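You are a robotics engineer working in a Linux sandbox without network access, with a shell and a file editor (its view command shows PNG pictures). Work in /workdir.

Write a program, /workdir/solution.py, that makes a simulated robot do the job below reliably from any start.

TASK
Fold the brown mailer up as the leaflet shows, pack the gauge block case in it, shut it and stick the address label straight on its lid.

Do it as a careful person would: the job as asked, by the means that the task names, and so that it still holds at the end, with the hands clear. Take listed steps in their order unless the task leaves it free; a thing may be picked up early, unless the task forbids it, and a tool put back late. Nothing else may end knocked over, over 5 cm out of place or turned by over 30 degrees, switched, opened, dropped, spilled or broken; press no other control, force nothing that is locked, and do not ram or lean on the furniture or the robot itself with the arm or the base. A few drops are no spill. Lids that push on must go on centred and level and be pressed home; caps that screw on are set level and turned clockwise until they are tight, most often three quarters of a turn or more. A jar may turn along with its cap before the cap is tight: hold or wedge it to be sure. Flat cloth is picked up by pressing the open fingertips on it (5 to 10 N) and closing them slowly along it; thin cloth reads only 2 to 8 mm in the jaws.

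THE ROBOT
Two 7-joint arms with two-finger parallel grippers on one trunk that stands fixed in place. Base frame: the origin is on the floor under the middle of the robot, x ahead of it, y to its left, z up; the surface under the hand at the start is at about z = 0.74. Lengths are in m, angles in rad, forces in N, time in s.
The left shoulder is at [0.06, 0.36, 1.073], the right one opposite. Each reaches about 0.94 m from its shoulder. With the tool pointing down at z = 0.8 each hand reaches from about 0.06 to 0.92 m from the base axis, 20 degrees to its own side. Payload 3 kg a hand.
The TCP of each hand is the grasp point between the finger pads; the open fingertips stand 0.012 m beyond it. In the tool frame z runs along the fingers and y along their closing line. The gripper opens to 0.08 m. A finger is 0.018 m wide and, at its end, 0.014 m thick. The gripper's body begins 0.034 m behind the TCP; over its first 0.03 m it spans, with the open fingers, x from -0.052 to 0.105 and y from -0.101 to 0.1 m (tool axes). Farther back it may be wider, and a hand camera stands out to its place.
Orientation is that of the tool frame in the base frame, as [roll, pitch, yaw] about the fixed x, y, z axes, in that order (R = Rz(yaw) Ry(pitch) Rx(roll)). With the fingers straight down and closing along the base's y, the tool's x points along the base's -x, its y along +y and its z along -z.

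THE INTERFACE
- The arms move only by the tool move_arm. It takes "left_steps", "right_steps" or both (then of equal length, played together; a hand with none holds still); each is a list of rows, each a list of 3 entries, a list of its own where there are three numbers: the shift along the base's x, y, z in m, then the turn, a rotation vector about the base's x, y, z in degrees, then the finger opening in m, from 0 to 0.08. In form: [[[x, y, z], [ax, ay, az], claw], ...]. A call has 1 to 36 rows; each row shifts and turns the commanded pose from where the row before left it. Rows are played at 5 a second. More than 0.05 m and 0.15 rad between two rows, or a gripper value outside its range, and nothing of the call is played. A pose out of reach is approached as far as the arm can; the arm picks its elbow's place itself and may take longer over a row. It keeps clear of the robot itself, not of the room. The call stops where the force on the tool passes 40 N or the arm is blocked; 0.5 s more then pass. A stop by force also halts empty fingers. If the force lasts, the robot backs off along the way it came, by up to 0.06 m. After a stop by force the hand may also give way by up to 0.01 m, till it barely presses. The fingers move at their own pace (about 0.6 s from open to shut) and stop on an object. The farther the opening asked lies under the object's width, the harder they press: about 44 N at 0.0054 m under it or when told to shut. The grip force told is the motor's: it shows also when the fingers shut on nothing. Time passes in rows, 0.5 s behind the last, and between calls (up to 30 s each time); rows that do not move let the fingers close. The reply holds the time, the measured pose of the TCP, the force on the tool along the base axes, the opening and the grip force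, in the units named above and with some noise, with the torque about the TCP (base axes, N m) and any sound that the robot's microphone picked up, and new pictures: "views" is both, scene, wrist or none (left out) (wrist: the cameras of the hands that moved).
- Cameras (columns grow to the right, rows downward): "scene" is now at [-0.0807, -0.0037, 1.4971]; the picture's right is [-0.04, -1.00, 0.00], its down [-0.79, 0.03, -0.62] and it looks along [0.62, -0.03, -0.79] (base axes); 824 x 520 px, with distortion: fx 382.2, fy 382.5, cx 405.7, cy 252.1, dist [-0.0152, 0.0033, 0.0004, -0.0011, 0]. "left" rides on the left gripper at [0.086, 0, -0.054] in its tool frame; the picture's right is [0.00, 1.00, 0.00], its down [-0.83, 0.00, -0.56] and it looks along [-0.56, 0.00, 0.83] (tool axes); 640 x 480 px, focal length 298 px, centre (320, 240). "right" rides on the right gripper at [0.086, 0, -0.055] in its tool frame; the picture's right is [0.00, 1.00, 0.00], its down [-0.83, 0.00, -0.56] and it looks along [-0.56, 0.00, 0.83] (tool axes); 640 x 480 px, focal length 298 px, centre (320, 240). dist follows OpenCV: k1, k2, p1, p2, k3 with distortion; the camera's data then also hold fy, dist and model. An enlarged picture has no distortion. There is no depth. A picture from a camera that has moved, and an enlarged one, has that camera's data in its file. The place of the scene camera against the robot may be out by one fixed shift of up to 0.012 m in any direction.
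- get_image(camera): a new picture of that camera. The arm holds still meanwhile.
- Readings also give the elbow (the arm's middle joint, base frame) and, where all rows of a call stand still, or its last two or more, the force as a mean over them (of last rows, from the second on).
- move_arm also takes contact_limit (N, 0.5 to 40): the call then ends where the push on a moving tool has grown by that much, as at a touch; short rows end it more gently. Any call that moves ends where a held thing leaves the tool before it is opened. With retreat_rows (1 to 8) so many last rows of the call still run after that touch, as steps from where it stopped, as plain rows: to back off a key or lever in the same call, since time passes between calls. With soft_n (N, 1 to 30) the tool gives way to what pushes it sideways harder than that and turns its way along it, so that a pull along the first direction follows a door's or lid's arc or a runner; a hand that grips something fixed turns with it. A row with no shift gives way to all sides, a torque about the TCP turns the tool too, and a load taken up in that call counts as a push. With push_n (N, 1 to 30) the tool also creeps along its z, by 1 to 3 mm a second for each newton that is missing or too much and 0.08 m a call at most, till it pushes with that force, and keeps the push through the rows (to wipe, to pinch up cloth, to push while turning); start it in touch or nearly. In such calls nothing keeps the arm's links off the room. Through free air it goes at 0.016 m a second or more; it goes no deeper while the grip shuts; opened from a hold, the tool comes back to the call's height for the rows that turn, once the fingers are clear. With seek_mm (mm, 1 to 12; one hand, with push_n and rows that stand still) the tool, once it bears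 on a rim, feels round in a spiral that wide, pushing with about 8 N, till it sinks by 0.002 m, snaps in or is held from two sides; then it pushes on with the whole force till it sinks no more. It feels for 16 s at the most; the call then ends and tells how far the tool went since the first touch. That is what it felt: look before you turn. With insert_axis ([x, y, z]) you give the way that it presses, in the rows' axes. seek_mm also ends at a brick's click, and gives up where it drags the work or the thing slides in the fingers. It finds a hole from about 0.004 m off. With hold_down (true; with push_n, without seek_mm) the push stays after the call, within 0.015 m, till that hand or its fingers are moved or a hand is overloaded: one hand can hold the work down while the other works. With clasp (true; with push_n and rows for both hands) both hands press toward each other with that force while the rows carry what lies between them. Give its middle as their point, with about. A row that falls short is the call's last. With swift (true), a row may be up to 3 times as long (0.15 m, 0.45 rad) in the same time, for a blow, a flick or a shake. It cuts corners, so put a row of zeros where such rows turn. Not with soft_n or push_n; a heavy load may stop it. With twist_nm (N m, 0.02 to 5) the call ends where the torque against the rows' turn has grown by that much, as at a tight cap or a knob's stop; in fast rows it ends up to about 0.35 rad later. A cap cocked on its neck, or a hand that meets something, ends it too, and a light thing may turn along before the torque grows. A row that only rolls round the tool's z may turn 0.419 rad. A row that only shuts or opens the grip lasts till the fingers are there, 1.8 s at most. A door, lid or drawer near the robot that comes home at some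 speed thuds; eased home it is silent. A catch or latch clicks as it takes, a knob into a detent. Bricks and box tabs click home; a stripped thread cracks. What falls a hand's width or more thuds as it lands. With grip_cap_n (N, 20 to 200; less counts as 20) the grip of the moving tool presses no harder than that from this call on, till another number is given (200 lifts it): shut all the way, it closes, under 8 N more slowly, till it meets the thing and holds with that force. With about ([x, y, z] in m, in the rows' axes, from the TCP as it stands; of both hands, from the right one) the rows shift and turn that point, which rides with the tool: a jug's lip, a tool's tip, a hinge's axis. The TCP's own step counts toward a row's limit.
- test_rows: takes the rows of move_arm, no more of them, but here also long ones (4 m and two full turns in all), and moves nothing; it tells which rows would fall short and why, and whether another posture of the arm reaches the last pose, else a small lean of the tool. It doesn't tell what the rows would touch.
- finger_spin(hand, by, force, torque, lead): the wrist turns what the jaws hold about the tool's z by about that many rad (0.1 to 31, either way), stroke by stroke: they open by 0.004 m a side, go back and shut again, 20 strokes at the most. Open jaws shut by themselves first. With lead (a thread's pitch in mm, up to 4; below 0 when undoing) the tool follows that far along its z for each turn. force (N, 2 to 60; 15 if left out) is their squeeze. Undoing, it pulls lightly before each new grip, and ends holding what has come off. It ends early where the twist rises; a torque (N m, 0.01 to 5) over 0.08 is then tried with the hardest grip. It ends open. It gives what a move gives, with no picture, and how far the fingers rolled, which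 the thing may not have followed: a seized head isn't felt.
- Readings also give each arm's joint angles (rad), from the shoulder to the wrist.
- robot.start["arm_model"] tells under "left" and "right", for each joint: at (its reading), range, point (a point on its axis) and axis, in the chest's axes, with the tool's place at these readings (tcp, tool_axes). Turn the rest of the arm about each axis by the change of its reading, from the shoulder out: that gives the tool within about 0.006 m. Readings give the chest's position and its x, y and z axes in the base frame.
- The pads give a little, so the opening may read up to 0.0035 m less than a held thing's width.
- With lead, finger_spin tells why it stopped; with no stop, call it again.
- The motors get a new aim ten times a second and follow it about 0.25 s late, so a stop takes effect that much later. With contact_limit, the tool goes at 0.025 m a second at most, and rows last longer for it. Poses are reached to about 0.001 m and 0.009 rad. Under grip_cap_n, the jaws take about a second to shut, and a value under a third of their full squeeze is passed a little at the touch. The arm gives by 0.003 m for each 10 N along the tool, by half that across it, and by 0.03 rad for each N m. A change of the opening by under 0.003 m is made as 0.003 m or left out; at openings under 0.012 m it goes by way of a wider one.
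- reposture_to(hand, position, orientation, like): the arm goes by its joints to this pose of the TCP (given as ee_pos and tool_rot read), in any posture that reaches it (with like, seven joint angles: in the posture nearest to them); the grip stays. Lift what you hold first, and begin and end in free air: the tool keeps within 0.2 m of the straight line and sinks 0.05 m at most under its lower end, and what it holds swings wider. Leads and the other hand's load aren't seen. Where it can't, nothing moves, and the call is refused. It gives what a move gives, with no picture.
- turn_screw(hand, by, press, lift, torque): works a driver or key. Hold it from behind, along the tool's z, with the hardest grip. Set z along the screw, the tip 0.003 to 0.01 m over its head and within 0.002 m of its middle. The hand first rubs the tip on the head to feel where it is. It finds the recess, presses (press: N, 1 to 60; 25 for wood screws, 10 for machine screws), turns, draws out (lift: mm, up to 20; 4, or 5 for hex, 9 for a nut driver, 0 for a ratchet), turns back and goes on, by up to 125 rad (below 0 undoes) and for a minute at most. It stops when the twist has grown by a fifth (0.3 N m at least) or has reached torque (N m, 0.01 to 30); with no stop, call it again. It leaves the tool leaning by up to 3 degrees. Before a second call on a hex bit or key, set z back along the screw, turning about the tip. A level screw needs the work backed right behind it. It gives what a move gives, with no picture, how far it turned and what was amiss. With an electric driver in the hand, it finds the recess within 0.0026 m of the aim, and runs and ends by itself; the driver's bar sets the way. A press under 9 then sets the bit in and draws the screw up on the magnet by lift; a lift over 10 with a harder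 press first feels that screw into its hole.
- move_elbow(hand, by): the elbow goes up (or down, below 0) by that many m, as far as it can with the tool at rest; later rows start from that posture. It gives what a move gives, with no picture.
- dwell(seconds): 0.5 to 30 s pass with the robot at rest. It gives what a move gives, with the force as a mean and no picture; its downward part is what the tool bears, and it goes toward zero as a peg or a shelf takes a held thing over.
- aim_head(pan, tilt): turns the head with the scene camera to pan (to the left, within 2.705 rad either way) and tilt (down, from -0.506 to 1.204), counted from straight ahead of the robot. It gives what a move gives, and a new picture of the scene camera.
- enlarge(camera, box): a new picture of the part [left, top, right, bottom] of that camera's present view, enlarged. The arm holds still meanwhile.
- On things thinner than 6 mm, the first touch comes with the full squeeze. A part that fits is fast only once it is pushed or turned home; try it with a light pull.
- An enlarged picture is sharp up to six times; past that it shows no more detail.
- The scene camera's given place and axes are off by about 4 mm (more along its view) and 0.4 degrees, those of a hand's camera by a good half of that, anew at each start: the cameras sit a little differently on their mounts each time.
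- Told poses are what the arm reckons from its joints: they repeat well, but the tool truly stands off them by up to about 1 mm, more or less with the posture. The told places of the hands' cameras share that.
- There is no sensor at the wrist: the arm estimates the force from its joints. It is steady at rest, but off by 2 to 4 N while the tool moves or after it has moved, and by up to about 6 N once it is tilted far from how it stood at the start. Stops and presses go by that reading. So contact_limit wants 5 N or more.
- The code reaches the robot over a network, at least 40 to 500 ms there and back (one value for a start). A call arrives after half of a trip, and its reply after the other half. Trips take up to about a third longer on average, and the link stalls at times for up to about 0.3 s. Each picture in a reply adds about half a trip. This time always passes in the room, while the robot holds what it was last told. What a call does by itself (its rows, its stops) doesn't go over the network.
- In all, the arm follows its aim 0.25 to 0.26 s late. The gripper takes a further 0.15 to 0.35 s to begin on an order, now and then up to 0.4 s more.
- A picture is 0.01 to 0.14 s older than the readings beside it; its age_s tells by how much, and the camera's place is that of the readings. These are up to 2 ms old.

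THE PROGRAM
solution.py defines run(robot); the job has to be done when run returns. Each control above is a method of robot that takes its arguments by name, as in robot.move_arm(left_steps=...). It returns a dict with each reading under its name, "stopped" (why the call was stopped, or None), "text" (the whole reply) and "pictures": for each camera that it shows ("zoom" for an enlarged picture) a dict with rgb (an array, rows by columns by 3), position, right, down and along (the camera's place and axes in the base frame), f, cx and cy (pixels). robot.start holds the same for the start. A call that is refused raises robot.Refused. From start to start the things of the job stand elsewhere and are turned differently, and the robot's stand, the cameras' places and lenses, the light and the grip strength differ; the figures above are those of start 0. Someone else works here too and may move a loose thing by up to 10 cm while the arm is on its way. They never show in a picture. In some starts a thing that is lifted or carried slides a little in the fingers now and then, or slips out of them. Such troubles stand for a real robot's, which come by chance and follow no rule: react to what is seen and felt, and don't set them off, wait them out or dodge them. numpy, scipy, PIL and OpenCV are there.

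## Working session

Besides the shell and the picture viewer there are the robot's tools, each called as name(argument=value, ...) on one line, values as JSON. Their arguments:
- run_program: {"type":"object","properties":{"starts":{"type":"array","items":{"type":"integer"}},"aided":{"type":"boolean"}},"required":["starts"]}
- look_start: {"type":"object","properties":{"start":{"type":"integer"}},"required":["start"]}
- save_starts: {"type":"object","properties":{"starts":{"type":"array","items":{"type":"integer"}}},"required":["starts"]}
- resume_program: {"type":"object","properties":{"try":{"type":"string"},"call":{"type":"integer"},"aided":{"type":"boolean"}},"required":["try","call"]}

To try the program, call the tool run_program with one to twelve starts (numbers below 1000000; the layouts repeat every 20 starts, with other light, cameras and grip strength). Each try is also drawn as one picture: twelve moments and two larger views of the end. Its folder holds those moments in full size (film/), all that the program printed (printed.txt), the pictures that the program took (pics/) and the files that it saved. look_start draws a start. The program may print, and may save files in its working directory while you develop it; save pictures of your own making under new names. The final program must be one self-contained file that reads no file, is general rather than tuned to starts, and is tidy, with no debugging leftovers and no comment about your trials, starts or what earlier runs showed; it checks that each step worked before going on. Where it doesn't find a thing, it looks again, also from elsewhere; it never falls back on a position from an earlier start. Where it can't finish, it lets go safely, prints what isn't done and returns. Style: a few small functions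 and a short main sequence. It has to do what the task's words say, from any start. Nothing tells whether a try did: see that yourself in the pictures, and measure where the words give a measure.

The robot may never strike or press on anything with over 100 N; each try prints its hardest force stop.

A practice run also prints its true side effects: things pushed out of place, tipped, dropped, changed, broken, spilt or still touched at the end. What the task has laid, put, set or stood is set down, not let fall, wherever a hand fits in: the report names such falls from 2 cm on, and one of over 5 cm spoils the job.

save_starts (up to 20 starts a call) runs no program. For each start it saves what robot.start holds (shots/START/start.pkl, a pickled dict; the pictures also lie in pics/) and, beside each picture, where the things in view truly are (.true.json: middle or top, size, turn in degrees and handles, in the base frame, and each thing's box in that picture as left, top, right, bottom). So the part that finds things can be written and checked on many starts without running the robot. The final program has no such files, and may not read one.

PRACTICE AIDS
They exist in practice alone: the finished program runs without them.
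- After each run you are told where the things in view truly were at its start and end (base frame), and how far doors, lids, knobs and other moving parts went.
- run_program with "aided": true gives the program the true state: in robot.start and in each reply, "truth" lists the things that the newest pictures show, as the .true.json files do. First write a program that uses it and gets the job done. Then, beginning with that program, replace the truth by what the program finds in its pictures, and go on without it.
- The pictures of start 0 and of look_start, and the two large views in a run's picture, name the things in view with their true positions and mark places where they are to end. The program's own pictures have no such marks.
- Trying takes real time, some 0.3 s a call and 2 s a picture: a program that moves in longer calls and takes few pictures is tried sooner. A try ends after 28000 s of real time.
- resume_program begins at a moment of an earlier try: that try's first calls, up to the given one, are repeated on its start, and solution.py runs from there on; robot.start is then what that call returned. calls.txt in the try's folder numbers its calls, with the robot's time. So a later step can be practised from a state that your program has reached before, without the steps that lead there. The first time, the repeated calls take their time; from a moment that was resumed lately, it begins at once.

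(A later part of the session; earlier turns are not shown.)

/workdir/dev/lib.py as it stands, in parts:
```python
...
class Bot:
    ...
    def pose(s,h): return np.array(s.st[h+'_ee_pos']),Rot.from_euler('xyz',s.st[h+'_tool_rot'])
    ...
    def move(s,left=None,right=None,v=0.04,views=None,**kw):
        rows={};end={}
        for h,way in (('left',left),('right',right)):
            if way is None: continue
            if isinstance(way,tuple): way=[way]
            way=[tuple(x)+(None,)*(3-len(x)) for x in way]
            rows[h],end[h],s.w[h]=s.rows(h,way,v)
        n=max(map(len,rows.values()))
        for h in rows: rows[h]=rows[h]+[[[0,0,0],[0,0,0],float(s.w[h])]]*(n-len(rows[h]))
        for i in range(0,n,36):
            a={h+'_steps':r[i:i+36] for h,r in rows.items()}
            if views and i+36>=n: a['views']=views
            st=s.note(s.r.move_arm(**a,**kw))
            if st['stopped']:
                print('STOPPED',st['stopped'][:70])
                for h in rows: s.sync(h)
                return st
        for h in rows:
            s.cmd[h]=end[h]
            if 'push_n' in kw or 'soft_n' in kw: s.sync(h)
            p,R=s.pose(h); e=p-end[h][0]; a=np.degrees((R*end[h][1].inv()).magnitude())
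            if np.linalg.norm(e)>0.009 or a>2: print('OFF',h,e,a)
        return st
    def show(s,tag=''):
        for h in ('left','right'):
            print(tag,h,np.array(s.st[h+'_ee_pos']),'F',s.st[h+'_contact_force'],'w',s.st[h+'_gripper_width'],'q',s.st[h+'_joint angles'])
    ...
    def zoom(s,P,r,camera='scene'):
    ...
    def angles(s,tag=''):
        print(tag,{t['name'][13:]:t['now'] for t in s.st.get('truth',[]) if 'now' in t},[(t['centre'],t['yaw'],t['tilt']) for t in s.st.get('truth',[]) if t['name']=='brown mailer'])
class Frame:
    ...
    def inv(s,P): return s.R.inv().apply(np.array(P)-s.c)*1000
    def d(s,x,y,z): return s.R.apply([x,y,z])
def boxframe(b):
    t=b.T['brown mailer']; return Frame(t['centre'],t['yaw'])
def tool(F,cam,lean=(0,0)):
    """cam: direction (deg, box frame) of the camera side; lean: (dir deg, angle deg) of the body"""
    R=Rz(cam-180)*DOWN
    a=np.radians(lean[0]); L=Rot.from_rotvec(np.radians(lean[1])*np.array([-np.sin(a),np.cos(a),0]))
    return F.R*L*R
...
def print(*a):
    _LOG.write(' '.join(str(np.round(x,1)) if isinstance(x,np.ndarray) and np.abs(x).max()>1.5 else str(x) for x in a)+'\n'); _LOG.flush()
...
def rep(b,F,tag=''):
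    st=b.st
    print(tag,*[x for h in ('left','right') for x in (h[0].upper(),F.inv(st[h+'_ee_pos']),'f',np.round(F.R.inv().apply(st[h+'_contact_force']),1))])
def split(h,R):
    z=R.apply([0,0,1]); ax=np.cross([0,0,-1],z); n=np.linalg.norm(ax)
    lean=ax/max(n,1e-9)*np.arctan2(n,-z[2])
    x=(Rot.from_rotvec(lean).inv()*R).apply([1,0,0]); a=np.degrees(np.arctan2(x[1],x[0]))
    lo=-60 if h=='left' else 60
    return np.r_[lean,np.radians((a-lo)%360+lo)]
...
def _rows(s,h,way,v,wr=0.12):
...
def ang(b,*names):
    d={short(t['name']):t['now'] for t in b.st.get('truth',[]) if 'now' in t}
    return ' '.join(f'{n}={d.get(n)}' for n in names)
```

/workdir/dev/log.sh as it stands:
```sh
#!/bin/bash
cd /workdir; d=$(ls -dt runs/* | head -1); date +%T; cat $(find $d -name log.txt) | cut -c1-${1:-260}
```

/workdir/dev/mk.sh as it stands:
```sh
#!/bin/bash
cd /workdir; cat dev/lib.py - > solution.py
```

View /workdir/dev/m.png

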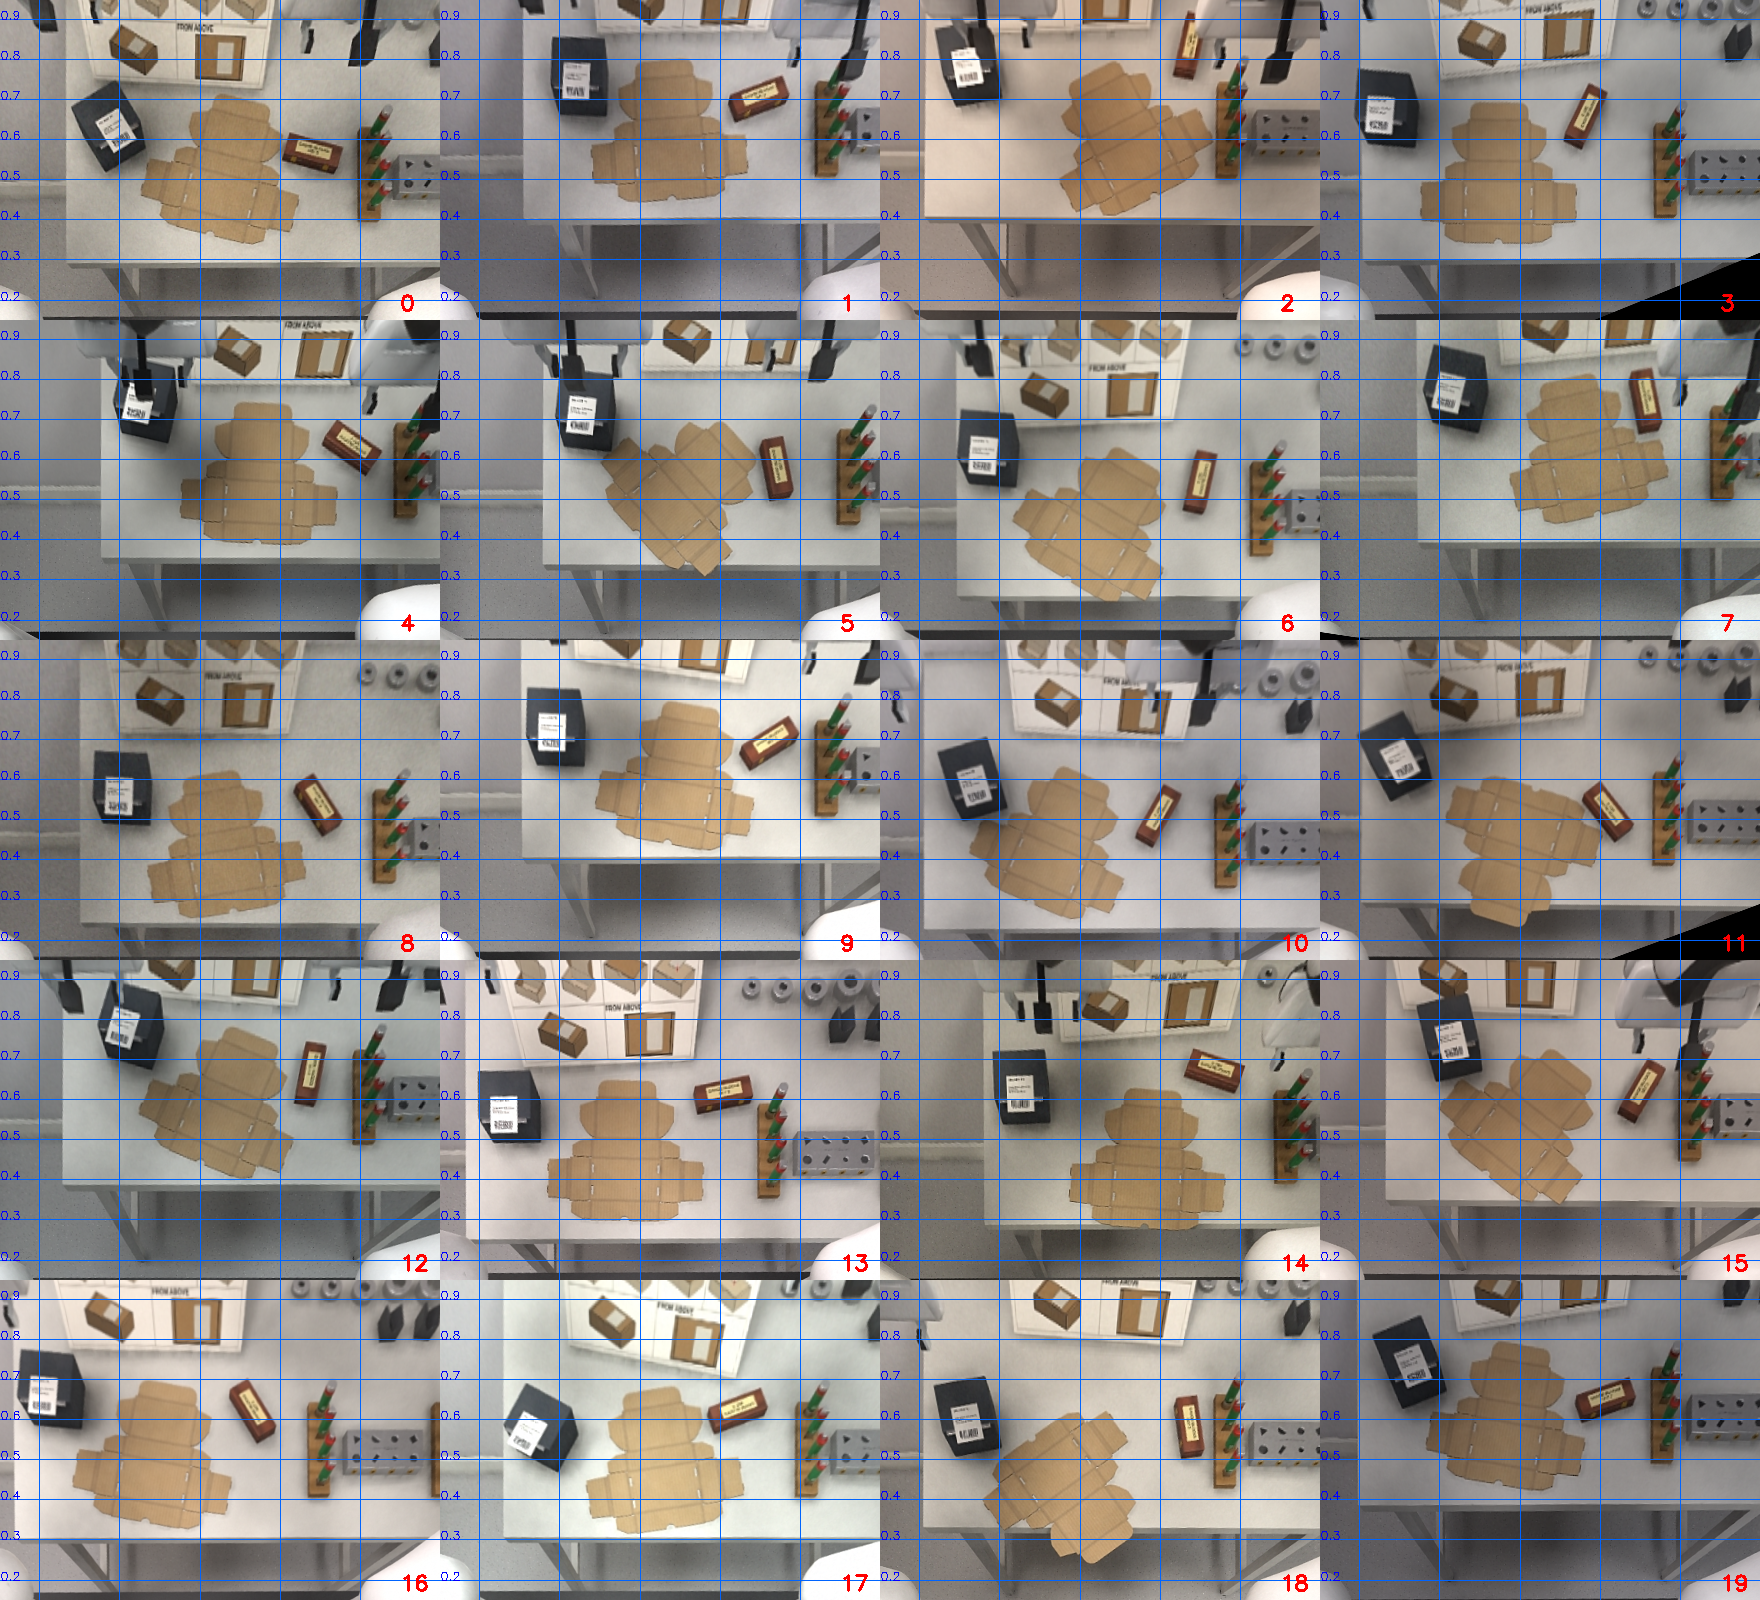

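```bash
cd /workdir; cat >> dev/lib.py <<'E'
def at(F,P,R,local): return F.p(*P)-R.apply(np.array(local)/1000)
def look(b,F,h=None):
    if h: b.zoom(F.p(0,30,20),0.3,h)
def press(b,F,h,x,y,R,w,z=2.5,depth=7,over=60):
    xs=9*np.sign(-R.apply([1,0,0])[2]) if abs(R.apply([1,0,0])[2])>0.01 else 0
    P=lambda k:at(F,(x,y,z+k),R,(xs,0,12))
    b.move(**{h:[(P(over),R,w),(P(3),)]}); b.move(**{h:(P(-depth),)},v=0.001)
def up(b,h,d=0.06,w=None):
    b.move(**{h:(b.cmd[h][0]+[0,0,d],None,w)},v=0.02)
def force(b,F,h): return np.round(F.R.inv().apply(b.st[h+'_contact_force']),1)
def tip(b,F,h,local):
    p,R=b.pose(h); return F.inv(p+R.apply(np.array(local)/1000))
def boxpose(b):
    t=b.T['brown mailer']; return t['centre'],t['yaw'],t['tilt']
def arc(c,r,a,s):
    a=np.radians(a); return c+s*r*np.cos(a),1.25+r*np.sin(a)
def drag(b,h,x,y,yaw):
    F=boxframe(b); G=Frame((x,y),yaw)
    press(b,F,h,0,0,tool(F,270),0.08)
    b.move(**{h:(G.p(0,0,14.5-7),tool(G,270))},v=0.008); up(b,h)
    return boxframe(b)
E
dev/mk.sh <<'E'
def run(robot):
    b=Bot(robot)
    b.move(right=((0.40,-0.35,1.05),))
    F=drag(b,'left',0.44,-0.02,-90); print(boxpose(b))
    press(b,F,'left',0,5,tool(F,90,(90,25)),0.08); rep(b,F,'hold')
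    R=tool(F,270); T=(-9,0,12); X=28
    P=lambda y,z:at(F,(X,y,z),R,T)
    b.move(right=[(P(-108,120),R,0.0),(P(-108,3),)])
    b.move(right=(P(-108,-1.2),),v=0.001); z0=tip(b,F,'right',T)[2]; print('table',z0,force(b,F,'right'))
    b.move(right=(P(-106,z0+.2),),v=0.001)
    b.zoom(F.p(0,-70,20),0.12,'right')
    b.move(right=(P(-92.5,z0+.2),),v=0.002); print(tip(b,F,'right',T),force(b,F,'right'),boxpose(b))
    for A in ((3,6,9,12),(15,18,21,24),(28,32,36,40),(44,48,52,56)):
        b.move(right=[(P(*np.add(arc(-52.5,40,a,-1),(0,z0-1))),) for a in A]); print(A[-1],ang(b,'FW'),tip(b,F,'right',T),force(b,F,'right'),boxpose(b))
    b.zoom(F.p(0,-70,20),0.12,'right')
    b.move(right=[(P(-85,30),),(P(-105,30),)],v=0.005); print('rest',ang(b,'FW'))
    R=tool(F,270,(270,25))
    b.move(right=[(P(-108,30),R),(P(-108,10),)])
    for y,z in ((-95,12),(-88,16),(-80,22),(-70,30),(-60,34),(-50,36),(-60,36),(-75,36),(-50,36),(-42,35),(-36,34),(-50,36),(-60,36),(-34,33),(-30,32),(-50,36),(-62,36)):
        b.move(right=(P(y,z),),v=0.004); print(y,z,ang(b,'FW'),tip(b,F,'right',T),force(b,F,'right'),boxpose(b))
    b.zoom(F.p(0,-30,0),0.15); b.angles()
E
```

```text
(no output)
```

run_program(starts=[0], aided=true)

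```text
start 0: the program ran to its end; ended at 69 s after 37 calls; force stops 2, the hardest at 40 N; side effects: mailer is still touched; picture: runs/014_start0/film.png
truly, at the start (base frame, m): brown mailer middle [0.465, -0.039, 0.741], turned -104.0 degrees; gauge block case middle [0.558, -0.265, 0.752], turned -106.0 degrees; brown mailer inside top [0.469, -0.04, 0.743], turned -104.0 degrees; address label middle [0.559, 0.198, 0.815], turned -59.0 degrees; label feeder middle [0.596, 0.221, 0.777], turned -59.0 degrees; brown mailer left inner wall middle [0.506, 0.124, 0.741], turned to 0.0 degrees (shut 90.0, open 0.0); brown mailer right wall top middle [0.43, -0.176, 0.741], turned to 0.0 degrees (shut 90.0, open 0.0); brown mailer right inner wall middle [0.424, -0.202, 0.741], turned to 0.0 degrees (shut 90.0, open 0.0); brown mailer right back ear middle [0.512, -0.162, 0.741], turned to 0.0 degrees (shut 90.0, open 0.0); brown mailer left wall top middle [0.499, 0.097, 0.741], turned to 0.0 degrees (shut 90.0, open 0.0); brown mailer right outer wall middle [0.437, -0.149, 0.741], turned to -0.0 degrees (shut 90.0, open 0.0); brown mailer left outer wall middle [0.492, 0.07, 0.741], turned to -0.0 degrees (shut 90.0, open 0.0); small round plug gauge middle [0.48, -0.407, 0.786], turned -90.0 degrees; brown mailer right lid wing middle [0.591, -0.169, 0.741], turned to 0.0 degrees (shut 90.0, open 0.0); brown mailer left back ear middle [0.564, 0.046, 0.741], turned to 0.0 degrees (shut 90.0, open 0.0); brown mailer right front ear middle [0.365, -0.125, 0.741], turned to -0.0 degrees (shut 90.0, open 0.0)
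truly, at the end (base frame, m): brown mailer middle [0.467, -0.042, 0.741], turned -104.0 degrees; gauge block case middle [0.558, -0.265, 0.752], turned -106.0 degrees; brown mailer inside top [0.471, -0.043, 0.743], turned -104.0 degrees; address label middle [0.559, 0.198, 0.815], turned -59.0 degrees; brown mailer front wall middle [0.393, -0.024, 0.742], turned to 1.3 degrees (shut 90.0, open 0.0); brown mailer back wall middle [0.542, -0.06, 0.742], turned to 0.0 degrees (shut 90.0, open 0.0); brown mailer right front ear middle [0.368, -0.128, 0.742], turned to 0.0 degrees (shut 90.0, open 0.0); brown mailer left outer wall middle [0.494, 0.068, 0.742], turned to 0.7 degrees (shut 90.0, open 0.0); brown mailer right outer wall middle [0.44, -0.152, 0.742], turned to 0.1 degrees (shut 90.0, open 0.0); brown mailer left back ear middle [0.566, 0.044, 0.742], turned to 0.0 degrees (shut 90.0, open 0.0); brown mailer left front ear middle [0.419, 0.081, 0.742], turned to 0.0 degrees (shut 90.0, open 0.0); brown mailer right back ear middle [0.515, -0.165, 0.742], turned to 0.0 degrees (shut 90.0, open 0.0); brown mailer left wall top middle [0.501, 0.095, 0.742], turned to -0.0 degrees (shut 90.0, open 0.0); brown mailer right wall top middle [0.433, -0.179, 0.742], turned to -0.0 degrees (shut 90.0, open 0.0); brown mailer lid middle [0.615, -0.078, 0.742], turned to -0.0 degrees (shut 90.0, open 0.0); brown mailer left inner wall middle [0.507, 0.121, 0.742], turned to -0.0 degrees (shut 90.0, open 0.0)
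truly, parts that move: brown mailer left inner wall turns from 90 (shut) to 0 (open) degrees: 0 at the start, 0 to 0 on the way, -0 at the end; brown mailer right wall top turns from 90 (shut) to 0 (open) degrees: 0 at the start, 0 to 0 on the way, -0 at the end; brown mailer right inner wall turns from 90 (shut) to 0 (open) degrees: 0 at the start, 0 to 0 on the way, -0 at the end; brown mailer right back ear turns from 90 (shut) to 0 (open) degrees: 0 at the start, 0 to 0 on the way, 0 at the end; brown mailer left wall top turns from 90 (shut) to 0 (open) degrees: 0 at the start, 0 to 0 on the way, -0 at the end; brown mailer right outer wall turns from 90 (shut) to 0 (open) degrees: -0 at the start, -0 to 0.1 on the way, 0.1 at the end; brown mailer left outer wall turns from 90 (shut) to 0 (open) degrees: -0 at the start, -0 to 1 on the way, 0.7 at the end; brown mailer right lid wing turns from 90 (shut) to 0 (open) degrees: 0 at the start, 0 to 0 on the way, 0 at the end
```

```bash
cd /workdir; dev/log.sh
```

```text
13:15:44
STOPPED stopped in row 2 (left hand): the force on the tool passed its limit a
([0.465, -0.039, 0.741], -104.0, 0)
hold L [ 0.6  3.8 17.7] f [-4.4 -4.2 18.5] R [317.   11.4 310.2] f [-1.8  0.2 -0.6]
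table 0.32706917866054397 [-0.6 -1.   2.5]
[  28.2 -100.     0.6] [-1.7 -5.4  0. ] ([0.466, -0.04, 0.741], -104.0, 0)
OFF right [-0.0075  0.0021 -0.0064] 0.19108266531168558
12 FW=1.4 [ 27.7 -99.4   2.5] [-2.5 -4.  -1.5] ([0.467, -0.041, 0.741], -104.0, 0)
OFF right [-0.01    0.0027 -0.0143] 0.19108266531168558
24 FW=1.4 [ 27.7 -99.4   2.5] [-2.5 -4.  -1.5] ([0.467, -0.041, 0.741], -104.0, 0)
OFF right [-0.0157  0.0042 -0.0238] 0.19108266531168558
40 FW=1.4 [ 27.7 -99.4   2.5] [-2.5 -4.  -1.6] ([0.467, -0.041, 0.741], -104.0, 0)
OFF right [-0.0237  0.0062 -0.0312] 0.19108266531168558
56 FW=1.4 [ 27.7 -99.4   2.5] [-2.4 -3.9 -1.5] ([0.467, -0.041, 0.741], -104.0, 0)
OFF right [-0.0227  0.006  -0.0297] 0.2506068747685238
rest FW=1.4
STOPPED stopped in row 5 (right hand): the force on the tool passed its limit 
-95 12 FW=1.3 [ 28.1 -95.5  10. ] [-2.3 -1.8 -0.6] ([0.467, -0.042, 0.741], -104.0, 0)
-88 16 FW=1.3 [ 28.4 -88.   14. ] [-3.5 -1.8 -0.6] ([0.467, -0.042, 0.741], -104.0, 0)
-80 22 FW=1.3 [ 29.1 -79.9  20.1] [-2.9 -0.9 -0.8] ([0.467, -0.042, 0.741], -104.0, 0)
-70 30 FW=1.3 [ 28.1 -70.4  27.7] [-2.1 -1.2 -0.5] ([0.467, -0.042, 0.741], -104.0, 0)
-60 34 FW=1.3 [ 28.6 -60.5  31.4] [-1.4 -3.5 -0.9] ([0.467, -0.042, 0.741], -104.0, 0)
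-50 36 FW=1.3 [ 28.6 -50.3  33.9] [-1.2 -1.6 -0.1] ([0.467, -0.042, 0.741], -104.0, 0)
-60 36 FW=1.3 [ 28.1 -60.2  33.5] [-0.8  1.1  0.4] ([0.467, -0.042, 0.741], -104.0, 0)
-75 36 FW=1.3 [ 28.5 -75.5  33.7] [-0.6  1.1 -0.8] ([0.467, -0.042, 0.741], -104.0, 0)
-50 36 FW=1.3 [ 28.4 -49.5  33.9] [-0.3 -1.4 -1.4] ([0.467, -0.042, 0.741], -104.0, 0)
-42 35 FW=1.3 [ 28.3 -41.7  33. ] [ 0.8 -1.5 -0.6] ([0.467, -0.042, 0.741], -104.0, 0)
-36 34 FW=1.3 [ 28.7 -36.2  31.9] [ 0.3 -1.5 -0.8] ([0.467, -0.042, 0.741], -104.0, 0)
-50 36 FW=1.3 [ 28.3 -49.7  34.6] [ 0.4  0.4 -2.1] ([0.467, -0.042, 0.741], -104.0, 0)
-60 36 FW=1.3 [ 28.9 -59.8  34.7] [ 0.8  1.5 -1.1] ([0.467, -0.042, 0.741], -104.0, 0)
-34 33 FW=1.3 [ 28.4 -34.8  31. ] [ 0.4 -5.3  0.2] ([0.467, -0.042, 0.741], -104.0, 0)
-30 32 FW=1.3 [ 27.9 -31.6  31.1] [ 1.  -8.7  1.5] ([0.467, -0.042, 0.741], -104.0, 0)
-50 36 FW=1.3 [ 29.2 -49.9  34.5] [-1.   1.1 -1. ] ([0.467, -0.042, 0.741], -104.0, 0)
-62 36 FW=1.3 [ 28.4 -61.8  34.6] [-0.8  1.8 -1.4] ([0.467, -0.042, 0.741], -104.0, 0)
 BW=0 FW=1 LBE=0 LFE=0 LIW=-0 LOW=1 LWT=-0 L=-0 RBE=0 RFE=0 ROW=0 RWT=-0 ([0.467, -0.042, 0.741], -104.0, 0)
```

```bash
cd /workdir; cut -c1-330 runs/014_start0/calls.txt | head -18; ls runs/014_start0/film runs/014_start0/pics
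```

```text
1 1.7 s move_arm
2 4.7 s move_arm
3 7.5 s move_arm
4 8.6 s move_arm
5 10.1 s move_arm
6 17.3 s move_arm
7 20.1 s move_arm
8 23.7 s move_arm
9 25.5 s move_arm
10 26.9 s move_arm
11 27.2 s enlarge
12 29.6 s move_arm
13 31.2 s move_arm
14 32.8 s move_arm
15 34.4 s move_arm
16 36.0 s move_arm
17 36.4 s enlarge
18 38.7 s move_arm
runs/014_start0/film:
00_0s.png
01_8s.png
02_17s.png
03_24s.png
04_30s.png
05_36s.png
06_43s.png
07_49s.png
08_56s.png
09_61s.png
10_67s.png
11_69s.png

runs/014_start0/pics:
000_left.json
000_left.png
000_right.json
000_right.png
000_scene.json
000_scene.png
014_zoom.json
014_zoom.png
022_zoom.json
022_zoom.png
047_zoom.json
047_zoom.png
```

View /workdir/runs/014_start0/film.png

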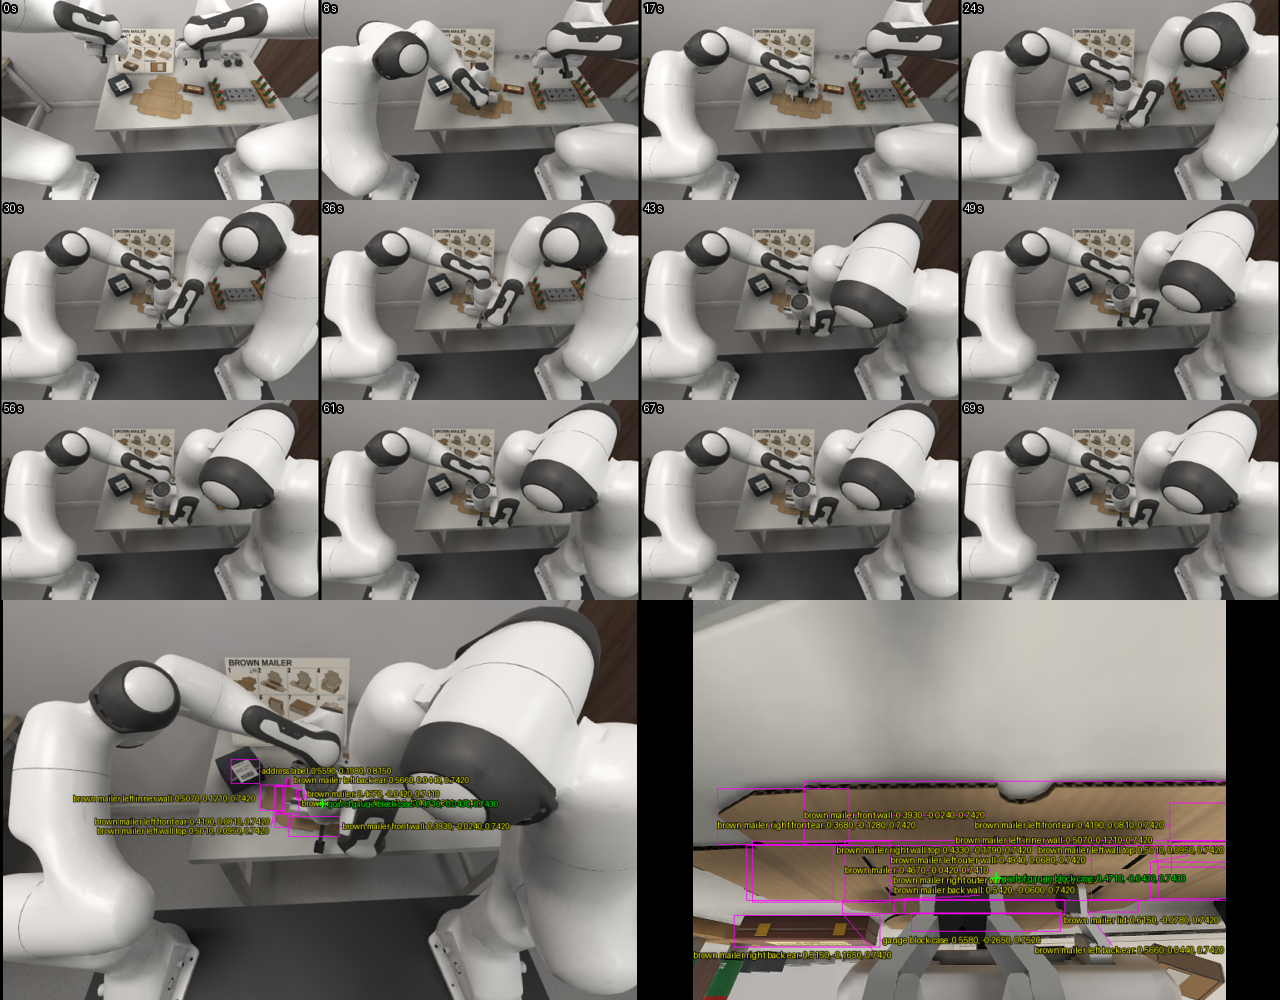

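```bash
cd /workdir; sed -i "s/print('STOPPED',st\['stopped'\]\[:70\])/print('STOPPED',st['stopped'][:200])/; s/print('OFF',h,e,a)/print('OFF',h,e,round(a,1),st['text'].split('\\\\n')[0][:200])/" dev/lib.py; grep -n "STOPPED\|OFF" dev/lib.py
dev/mk.sh <<'E'
def run(robot):
    b=Bot(robot)
    b.move(right=((0.40,-0.35,1.05),))
    F=boxframe(b)
    for R,w,depth,v in ((tool(F,270),0.08,7,0.008),(tool(F,270),0.08,7,0.002),(tool(F,270),0.08,4,0.004),(tool(F,270,(270,15)),0.08,7,0.008),(tool(F,270,(270,15)),0.08,4,0.008),(tool(F,270,(270,15)),0.08,7,0.002)):
        F=boxframe(b)
        press(b,F,'left',0,0,R,w,depth=depth); rep(b,F,'pressed')
        st=b.move(left=(b.cmd['left'][0]+F.d(0,-0.016,0),),v=v); rep(b,F,'moved'); print(boxpose(b))
        if st['stopped']: print(st['text'])
        st=b.move(left=(b.cmd['left'][0]+F.d(0,0.016,0),),v=v); rep(b,F,'moved'); print(boxpose(b))
        up(b,'left')
E
```

```text
48:                print('STOPPED',st['stopped'][:200])
55:            if np.linalg.norm(e)>0.009 or a>2: print('OFF',h,e,round(a,1),st['text'].split('\n')[0][:200])
```

run_program(starts=[0], aided=true)

```text
start 0: the program ran to its end; ended at 56 s after 31 calls; force stops 5, the hardest at 40 N; side effects: none; picture: runs/015_start0/film.png
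truly, at the start (base frame, m): brown mailer middle [0.465, -0.039, 0.741], turned -104.0 degrees; gauge block case middle [0.558, -0.265, 0.752], turned -106.0 degrees; brown mailer inside top [0.469, -0.04, 0.743], turned -104.0 degrees; address label middle [0.559, 0.198, 0.815], turned -59.0 degrees; label feeder middle [0.596, 0.221, 0.777], turned -59.0 degrees; brown mailer left inner wall middle [0.506, 0.124, 0.741], turned to 0.0 degrees (shut 90.0, open 0.0); brown mailer right wall top middle [0.43, -0.176, 0.741], turned to 0.0 degrees (shut 90.0, open 0.0); brown mailer right inner wall middle [0.424, -0.202, 0.741], turned to 0.0 degrees (shut 90.0, open 0.0); brown mailer right back ear middle [0.512, -0.162, 0.741], turned to 0.0 degrees (shut 90.0, open 0.0); brown mailer left wall top middle [0.499, 0.097, 0.741], turned to 0.0 degrees (shut 90.0, open 0.0); brown mailer right outer wall middle [0.437, -0.149, 0.741], turned to -0.0 degrees (shut 90.0, open 0.0); brown mailer left outer wall middle [0.492, 0.07, 0.741], turned to -0.0 degrees (shut 90.0, open 0.0); small round plug gauge middle [0.48, -0.407, 0.786], turned -90.0 degrees; brown mailer right lid wing middle [0.591, -0.169, 0.741], turned to 0.0 degrees (shut 90.0, open 0.0); brown mailer left back ear middle [0.564, 0.046, 0.741], turned to 0.0 degrees (shut 90.0, open 0.0); brown mailer right front ear middle [0.365, -0.125, 0.741], turned to -0.0 degrees (shut 90.0, open 0.0)
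truly, at the end (base frame, m): brown mailer middle [0.434, -0.041, 0.741], turned -104.0 degrees; gauge block case middle [0.558, -0.265, 0.752], turned -106.0 degrees; brown mailer inside top [0.438, -0.042, 0.743], turned -104.0 degrees; address label middle [0.559, 0.198, 0.815], turned -59.0 degrees; brown mailer back wall middle [0.509, -0.06, 0.742], turned to 0.0 degrees (shut 90.0, open 0.0); brown mailer front wall middle [0.36, -0.022, 0.742], turned to 0.9 degrees (shut 90.0, open 0.0); brown mailer left outer wall middle [0.462, 0.069, 0.742], turned to 0.5 degrees (shut 90.0, open 0.0); brown mailer right outer wall middle [0.406, -0.15, 0.742], turned to 0.2 degrees (shut 90.0, open 0.0); brown mailer left back ear middle [0.534, 0.045, 0.742], turned to 1.0 degrees (shut 90.0, open 0.0); brown mailer right back ear middle [0.481, -0.164, 0.742], turned to 0.3 degrees (shut 90.0, open 0.0); brown mailer left front ear middle [0.387, 0.082, 0.742], turned to 0.5 degrees (shut 90.0, open 0.0); brown mailer right front ear middle [0.334, -0.127, 0.742], turned to 0.0 degrees (shut 90.0, open 0.0); brown mailer left wall top middle [0.468, 0.096, 0.742], turned to -0.0 degrees (shut 90.0, open 0.0); brown mailer right wall top middle [0.399, -0.177, 0.742], turned to -0.0 degrees (shut 90.0, open 0.0); brown mailer lid middle [0.582, -0.078, 0.742], turned to -0.0 degrees (shut 90.0, open 0.0); brown mailer left inner wall middle [0.475, 0.122, 0.742], turned to -0.0 degrees (shut 90.0, open 0.0)
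truly, parts that move: brown mailer left inner wall turns from 90 (shut) to 0 (open) degrees: 0 at the start, 0 to 0 on the way, -0 at the end; brown mailer right wall top turns from 90 (shut) to 0 (open) degrees: 0 at the start, 0 to 0 on the way, -0 at the end; brown mailer right inner wall turns from 90 (shut) to 0 (open) degrees: 0 at the start, 0 to 0 on the way, -0 at the end; brown mailer right back ear turns from 90 (shut) to 0 (open) degrees: 0 at the start, 0 to 0.3 on the way, 0.3 at the end; brown mailer left wall top turns from 90 (shut) to 0 (open) degrees: 0 at the start, 0 to 0 on the way, -0 at the end; brown mailer right outer wall turns from 90 (shut) to 0 (open) degrees: -0 at the start, -0 to 0.3 on the way, 0.2 at the end; brown mailer left outer wall turns from 90 (shut) to 0 (open) degrees: -0 at the start, -0 to 0.5 on the way, 0.5 at the end; brown mailer right lid wing turns from 90 (shut) to 0 (open) degrees: 0 at the start, 0 to 0 on the way, 0 at the end
```

```bash
cd /workdir; dev/log.sh 400
```

```text
13:17:23
pressed L [ 1.   0.2 15.2] f [-2.4 -5.8 18.6] R [317.1  11.3 310.2] f [-2.   0.6 -0.9]
moved L [  1.  -11.9  15.4] f [-0.3  5.6 13.3] R [317.2  11.8 310. ] f [-1.8  0.8 -0.6]
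([0.456, -0.038, 0.741], -104.0, 0)
STOPPED stopped in row 2 (left hand): the force on the tool passed its limit at 40 N (the readings are from after the stop); the commanded pose is now the measured one
moved L [  1.3 -11.7  15.6] f [-0.2  0.5  1.3] R [317.3  11.8 310. ] f [-1.6  0.  -0.7]
([0.456, -0.038, 0.741], -104.0, 0)
pressed L [ 0.2  0.9 15.3] f [-2.6 -7.3 19.5] R [315.8  20.4 310.2] f [-1.6 -0.7 -0.4]
OFF left [ 0.0049 -0.0022  0.008 ] 0.5 clock: 18.0
moved L [  0.9 -10.7  15.5] f [-0.7  6.1 14.3] R [315.9  20.6 310. ] f [-1.5 -0.7 -0.5]
([0.447, -0.037, 0.741], -104.0, 0)
STOPPED stopped in row 5 (left hand): the force on the tool passed its limit at 40 N (the readings are from after the stop); the commanded pose is now the measured one
moved L [  1.  -10.6  15.7] f [ 0.9 -0.6  2.1] R [315.8  20.8 310. ] f [-1.4 -1.  -0.4]
([0.448, -0.038, 0.741], -104.0, 0)
pressed L [ 0.1  0.9 15.5] f [-3.3 -3.1 13.2] R [313.9  28.3 310.2] f [-1.4 -0.8 -0.2]
moved L [  0.3 -12.4  15.3] f [-1.9  6.1 13.5] R [314.   28.4 310.1] f [-1.3 -0.7 -0.2]
([0.439, -0.037, 0.741], -104.0, 0)
STOPPED stopped in row 4 (left hand): the force on the tool passed its limit at 40 N (the readings are from after the stop); the commanded pose is now the measured one
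moved L [ 1.1 -2.6 15.5] f [0.  0.  2.9] R [313.9  28.5 310. ] f [-1.4 -0.7  0.1]
([0.446, -0.039, 0.741], -104.0, 0)
pressed L [ 0.7  6.  16.9] f [-4.7 -3.9 19.7] R [312.5  29.9 310.2] f [-1.7 -0.1 -0.2]
moved L [ 1.9 -6.3 17.2] f [-2.8  5.9 16. ] R [312.5  30.1 310.1] f [-1.7 -0.  -0.6]
([0.437, -0.038, 0.741], -104.0, 0)
STOPPED stopped in row 2 (left hand): the force on the tool passed its limit at 40 N (the readings are from after the stop); the commanded pose is now the measured one
moved L [ 1.4 -6.1 17.4] f [-0.9 -0.   2.2] R [312.6  30.2 310. ] f [-1.3  0.2 -1. ]
([0.437, -0.039, 0.741], -104.0, 0)
pressed L [-0.7  4.6 17. ] f [-2.7 -2.3 13.1] R [310.3  38.7 310.1] f [-1.5  0.2 -0.7]
moved L [ 0.2 -8.4 17.3] f [-1.   3.5  8.4] R [310.3  39.  310. ] f [-1.4  0.4 -0.7]
([0.428, -0.038, 0.741], -104.0, 0)
moved L [ 0.3  4.2 17.1] f [-2.  -5.3 12. ] R [310.3  38.7 310.2] f [-1.6  0.2 -0.4]
([0.438, -0.041, 0.741], -104.0, 0)
pressed L [-0.5  5.2 16.9] f [-4.5 -4.2 19.5] R [308.1  37.3 310.4] f [-2.3  0.  -0.1]
moved L [ 0.7 -7.1 17.4] f [-0.2  7.4 18. ] R [308.2  37.5 310.3] f [-2.2 -0.1 -0.1]
([0.427, -0.039, 0.741], -104.0, 0)
STOPPED stopped in row 8 (left hand): the force on the tool passed its limit at 40 N (the readings are from after the stop); the commanded pose is now the measured one
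moved L [ 0.6  0.  17.3] f [-0.2 -0.1  1.4] R [308.1  37.7 310.2] f [-2.5  0.2 -0.1]
([0.434, -0.041, 0.741], -104.0, 0)
```

```bash
cd /workdir; python3 - <<'E'
s=open('dev/lib.py').read()
s=s.replace("st['text'].split('\\n')[0][:200])","[l[:260] for l in st['text'].split('\\n') if 'short' in l or 'near' in l])")
s=s.replace("print('STOPPED',st['stopped'][:200])","print('STOPPED',st['stopped'][:90])")
open('dev/lib.py','w').write(s)
E
dev/mk.sh <<'E'
def run(robot):
    b=Bot(robot)
    b.move(right=((0.40,-0.35,1.05),))
    F=boxframe(b)
    for mode,(x,y,yaw) in (('pos',(0.44,-0.02,-90)),('pos',(0.46,-0.03,-104)),('push',(0.44,-0.02,-90)),('push',(0.46,-0.03,-104)),('push',(0.46,-0.03,-90)),('pos',(0.46,-0.03,-100)),('pos',(0.45,-0.02,-90))):
        F=boxframe(b); G=Frame((x,y),yaw)
        press(b,F,'left',0,0,tool(F,270),0.08,depth=2 if mode=='pos' else 0); rep(b,F,'pressed')
        b.rows=lambda h,way,v: _rows(b,h,way,v,0.03)
        b.move(left=(G.p(0,0,F.inv(b.cmd['left'][0])[2]),tool(G,270)),v=0.006,**({} if mode=='pos' else dict(push_n=6))); rep(b,G,mode); del b.rows
        print(boxpose(b),x,y,yaw); up(b,'left')
    F=boxframe(b)
    press(b,F,'left',0,5,tool(F,90,(90,25)),0.08); rep(b,F,'hold')
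    R=tool(F,270); T=(-9,0,12); X=28
    P=lambda y,z:at(F,(X,y,z),R,T)
    b.move(right=[(P(-120,120),R,0.0),(P(-120,20),)]); b.show()
    print(robot.test_rows(right_steps=[[[0.005,0,0],[0,0,0],0.0]]*20)['text'])
    st=b.move(right=(P(-70,20),),v=0.005); print(st['text']); b.show()
E
```

```text
(no output)
```

run_program(starts=[0], aided=true)

```text
start 0: the program ran to its end; ended at 64 s after 34 calls; force stops 1, the hardest at 40 N; side effects: mailer is still touched; picture: runs/016_start0/film.png
truly, at the start (base frame, m): brown mailer middle [0.465, -0.039, 0.741], turned -104.0 degrees; gauge block case middle [0.558, -0.265, 0.752], turned -106.0 degrees; brown mailer inside top [0.469, -0.04, 0.743], turned -104.0 degrees; address label middle [0.559, 0.198, 0.815], turned -59.0 degrees; label feeder middle [0.596, 0.221, 0.777], turned -59.0 degrees; brown mailer left inner wall middle [0.506, 0.124, 0.741], turned to 0.0 degrees (shut 90.0, open 0.0); brown mailer right wall top middle [0.43, -0.176, 0.741], turned to 0.0 degrees (shut 90.0, open 0.0); brown mailer right inner wall middle [0.424, -0.202, 0.741], turned to 0.0 degrees (shut 90.0, open 0.0); brown mailer right back ear middle [0.512, -0.162, 0.741], turned to 0.0 degrees (shut 90.0, open 0.0); brown mailer left wall top middle [0.499, 0.097, 0.741], turned to 0.0 degrees (shut 90.0, open 0.0); brown mailer right outer wall middle [0.437, -0.149, 0.741], turned to -0.0 degrees (shut 90.0, open 0.0); brown mailer left outer wall middle [0.492, 0.07, 0.741], turned to -0.0 degrees (shut 90.0, open 0.0); small round plug gauge middle [0.48, -0.407, 0.786], turned -90.0 degrees; brown mailer right lid wing middle [0.591, -0.169, 0.741], turned to 0.0 degrees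 (shut 90.0, open 0.0); brown mailer left back ear middle [0.564, 0.046, 0.741], turned to 0.0 degrees (shut 90.0, open 0.0); brown mailer right front ear middle [0.365, -0.125, 0.741], turned to -0.0 degrees (shut 90.0, open 0.0)
truly, at the end (base frame, m): brown mailer middle [0.454, -0.028, 0.741], turned -98.0 degrees; brown mailer inside top [0.458, -0.028, 0.743], turned -98.0 degrees; address label middle [0.559, 0.198, 0.815], turned -59.0 degrees; brown mailer front wall middle [0.378, -0.017, 0.742], turned to 0.1 degrees (shut 90.0, open 0.0); brown mailer back wall middle [0.53, -0.038, 0.741], turned to 0.0 degrees (shut 90.0, open 0.0); brown mailer right front ear middle [0.364, -0.124, 0.742], turned to 0.0 degrees (shut 90.0, open 0.0); brown mailer left outer wall middle [0.469, 0.084, 0.741], turned to 0.0 degrees (shut 90.0, open 0.0); brown mailer right outer wall middle [0.438, -0.14, 0.742], turned to 0.0 degrees (shut 90.0, open 0.0); brown mailer left back ear middle [0.544, 0.068, 0.742], turned to 0.1 degrees (shut 90.0, open 0.0); brown mailer right back ear middle [0.514, -0.145, 0.742], turned to 0.1 degrees (shut 90.0, open 0.0); brown mailer left front ear middle [0.394, 0.089, 0.742], turned to 0.0 degrees (shut 90.0, open 0.0); brown mailer left wall top middle [0.473, 0.112, 0.742], turned to -0.0 degrees (shut 90.0, open 0.0); brown mailer right wall top middle [0.434, -0.167, 0.742], turned to 0.0 degrees (shut 90.0, open 0.0); brown mailer lid middle [0.605, -0.049, 0.742], turned to 0.0 degrees (shut 90.0, open 0.0); brown mailer left inner wall middle [0.477, 0.139, 0.742], turned to -0.0 degrees (shut 90.0, open 0.0); brown mailer right inner wall middle [0.431, -0.194, 0.742], turned to -0.0 degrees (shut 90.0, open 0.0)
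truly, parts that move: brown mailer left inner wall turns from 90 (shut) to 0 (open) degrees: 0 at the start, 0 to 0 on the way, -0 at the end; brown mailer right wall top turns from 90 (shut) to 0 (open) degrees: 0 at the start, 0 to 0 on the way, 0 at the end; brown mailer right inner wall turns from 90 (shut) to 0 (open) degrees: 0 at the start, 0 to 0 on the way, -0 at the end; brown mailer right back ear turns from 90 (shut) to 0 (open) degrees: 0 at the start, 0 to 0.1 on the way, 0.1 at the end; brown mailer left wall top turns from 90 (shut) to 0 (open) degrees: 0 at the start, 0 to 0 on the way, -0 at the end; brown mailer right outer wall turns from 90 (shut) to 0 (open) degrees: -0 at the start, -0 to -0 on the way, 0 at the end; brown mailer left outer wall turns from 90 (shut) to 0 (open) degrees: -0 at the start, -0 to -0 on the way, 0 at the end; brown mailer right lid wing turns from 90 (shut) to 0 (open) degrees: 0 at the start, 0 to 0 on the way, 0 at the end
```

```bash
cd /workdir; dev/log.sh 700
```

```text
13:19:23
pressed L [ 1.   0.2 15.3] f [-1.1 -1.9  7.3] R [316.8  11.8 310.3] f [-1.9  0.7 -1. ]
pos L [ 1.   0.8 15.3] f [0.6 4.5 7.2] R [329.2 -40.1 310.2] f [-2.   0.7 -0.8]
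([0.452, -0.032, 0.741], -102.0, 0) 0.44 -0.02 -90
pressed L [ 1.  -0.3 15.3] f [-2.8  0.   9.1] R [320.8  15.6 310.1] f [-1.6  0.1 -0.3]
pos L [ 0.7  0.4 15.4] f [-0.4 -2.   7.7] R [324.2  18.6 310.1] f [-1.5  0.1 -0.1]
([0.456, -0.032, 0.741], -102.0, 0) 0.46 -0.03 -104
pressed L [ 0.3  0.2 15.7] f [-1.5  1.   2.4] R [321.9  10.9 310. ] f [-1.8  0.5  0.4]
push L [ 0.6 -0.6 15.5] f [1.3 3.6 4.6] R [329.1 -40.3 310. ] f [-1.7  0.6  0.4]
([0.449, -0.028, 0.741], -101.0, 0) 0.44 -0.02 -90
pressed L [-0.2  0.2 15.3] f [-2.1 -1.7  7. ] R [324.6  12.8 310.1] f [-1.7 -0.2  0.3]
push L [-0.3  0.5 15.8] f [ 0.2 -1.8  5. ] R [324.2  18.6 310.1] f [-1.7 -0.2  0.2]
([0.453, -0.029, 0.741], -101.0, 0) 0.46 -0.03 -104
pressed L [ 0.3 -0.1 15.5] f [-0.6 -0.7  5.8] R [324.4   8.7 310.1] f [-2.3  0.1  0.1]
push L [ 0.1 -0.1 15.4] f [ 0.1 -1.5  6.3] R [319.1 -60.4 310.1] f [-2.2  0.4  0.2]
([0.456, -0.031, 0.741], -100.0, 0) 0.46 -0.03 -90
pressed L [ 0.2 -0.1 15.3] f [-1.2 -1.5 11.6] R [323.9   0.8 310.1] f [-2.4  0.2  0.6]
STOPPED stopped in row 1 (left hand): the force on the tool passed its limit at 40 N (the readings
pos L [ 1.8 -1.8 15.6] f [-2.2  0.   1.9] R [324.7  -4.  310. ] f [-2.5  0.3  0.5]
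([0.458, -0.031, 0.741], -100.0, 0) 0.46 -0.03 -100
pressed L [-0.1  0.6 15.4] f [-1.9 -0.9  9. ] R [323.4  -2.3 310.1] f [-2.9  0.4  0.1]
pos L [ 1.3  1.1 15.4] f [0.4 3.4 7.3] R [329.2 -50.4 310. ] f [-2.8  0.8  0.1]
([0.453, -0.027, 0.741], -98.0, 0) 0.45 -0.02 -90
hold L [-0.6  3.7 17.9] f [-4.5 -4.3 18.9] R [326.3  -8.3 310.2] f [-2.   0.2 -0.6]
 left [ 0.457  -0.0271  0.7579] F [-1.7, 1.8, 18.3] w 0.08 q [-0.012, 0.944, 0.775, 1.841, -0.475, 1.014, -2.292]
 right [ 0.32   -0.0356  0.773 ] F [0.8, 1.8, 0.7] w 0.0 q [0.497, 0.36, 0.291, 2.615, -0.503, 0.209, 1.403]
right hand would fall short: row 6, 7, 8, 9, 10, 11, 12, 13, 14, 15, 16, 17, 18, 19, 20 (row 6: the arm would meet the other arm; short by 0.005 m and 0.0 rad; no clear posture reaches the last pose from here; it does with the tool turned by [0.524, -0.07, 0.0] rad about the base axes)
OFF right [-0.0259  0.0045  0.0001] 0.1 ['right hand out of reach, approached as far as the arm can: row 6 (row 6: the arm would meet the other arm; short by 0.005 m and 0.0 rad)']
clock: 64.1
left_ee_pos: [0.457, -0.0271, 0.7579]
left_tool_rot: [-3.141, 0.433, -0.138]
left_contact_force: [-1.3, 2.2, 17.5]
left_moment: [0.1, 0.03, -0.11]
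left_gripper_width: 0.08
left_finger_force: 0.0
left_joint angles: [-0.012, 0.944, 0.775, 1.841, -0.476, 1.014, -2.292]
left_elbow: [0.3509, 0.3061, 1.211]
right_ee_pos: [0.345, -0.0392, 0.7721]
right_tool_rot: [3.141, -0.002, 3.002]
right_contact_force: [-1.4, 1.7, -0.6]
right_moment: [-0.17, -0.04, -0.05]
right_gripper_width: 0.0
right_finger_force: 34.2
right_joint angles: [0.452, 0.382, 0.293, 2.573, -0.489, 0.229, 1.342]
right_elbow: [0.222, -0.2549, 1.3372]
right hand out of reach, approached as far as the arm can: row 6 (row 6: the arm would meet the other arm; short by 0.005 m and 0.0 rad)
right joints allow a turn about the tool's z of: [0.0, -2.618]
chest position: [-0.0002, 0.0001, 1.073]
chest axes: [[1.0, 0.0, 0.0003], [0.0, 1.0, -0.0001], [-0.0003, 0.0001, 1.0]]
head pan, tilt: [-0.044, 0.906]
stops so far: 1, the hardest at 40 N
 left [ 0.457  -0.0271  0.7579] F [-1.3, 2.2, 17.5] w 0.08 q [-0.012, 0.944, 0.775, 1.841, -0.476, 1.014, -2.292]
 right [ 0.345  -0.0392  0.7721] F [-1.4, 1.7, -0.6] w 0.0 q [0.452, 0.382, 0.293, 2.573, -0.489, 0.229, 1.342]
```

```bash
cd /workdir; dev/mk.sh <<'E'
def run(robot):
    b=Bot(robot); F=boxframe(b)
    b.move(left=((0.40,0.35,1.05),))
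    H,Pu='right','left'
    press(b,F,H,0,25,tool(F,90,(90,27)),0.08); rep(b,F,'hold')
    R=tool(F,270); T=(-9,0,12); X=-28
    P=lambda y,z,lean=0:(at(F,(X,y,z),tool(F,270,(270,lean)),T),tool(F,270,(270,lean)),0.0)
    mv=lambda way,**k:b.move(**{Pu:way},**k)
    mv([P(-108,120),P(-108,3)])
    mv(P(-108,-1.2),v=0.001); z0=tip(b,F,Pu,T)[2]; print('table',z0,force(b,F,Pu))
    mv(P(-106,z0+.2),v=0.001)
    b.zoom(F.p(0,-70,20),0.12,Pu)
    mv(P(-92.5,z0+.2),v=0.002); print(tip(b,F,Pu,T),force(b,F,Pu),boxpose(b))
    for A in ((3,6,9,12),(15,18,21,24),(28,32,36,40),(44,48,52,56),(60,64,68,72),(76,80,84,88),(92,96,100),(96,90,85,80,75,70)):
        mv([P(*np.add(arc(-52.5,40,a,-1),(0,z0-1)),min(25,max(0,a-6))) for a in A]); print(A[-1],ang(b,'FW'),tip(b,F,Pu,T),force(b,F,Pu),force(b,F,H),boxpose(b))
    b.zoom(F.p(0,-70,20),0.12,Pu)
    mv([P(-85,55,25),P(-105,40,25)],v=0.005); print('rest',ang(b,'FW'))
    mv(P(-100,20,25))
    for y,z in ((-80,22),(-70,30),(-60,34),(-50,36),(-60,36),(-75,36),(-50,36),(-42,35),(-36,34),(-50,36),(-60,36),(-34,33),(-30,32),(-50,36),(-62,36)):
        mv(P(y,z,25),v=0.004); print(y,z,ang(b,'FW'),tip(b,F,Pu,T),force(b,F,Pu),boxpose(b))
    b.zoom(F.p(0,-30,0),0.15); b.angles(); b.show()
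E
```

```text
(no output)
```

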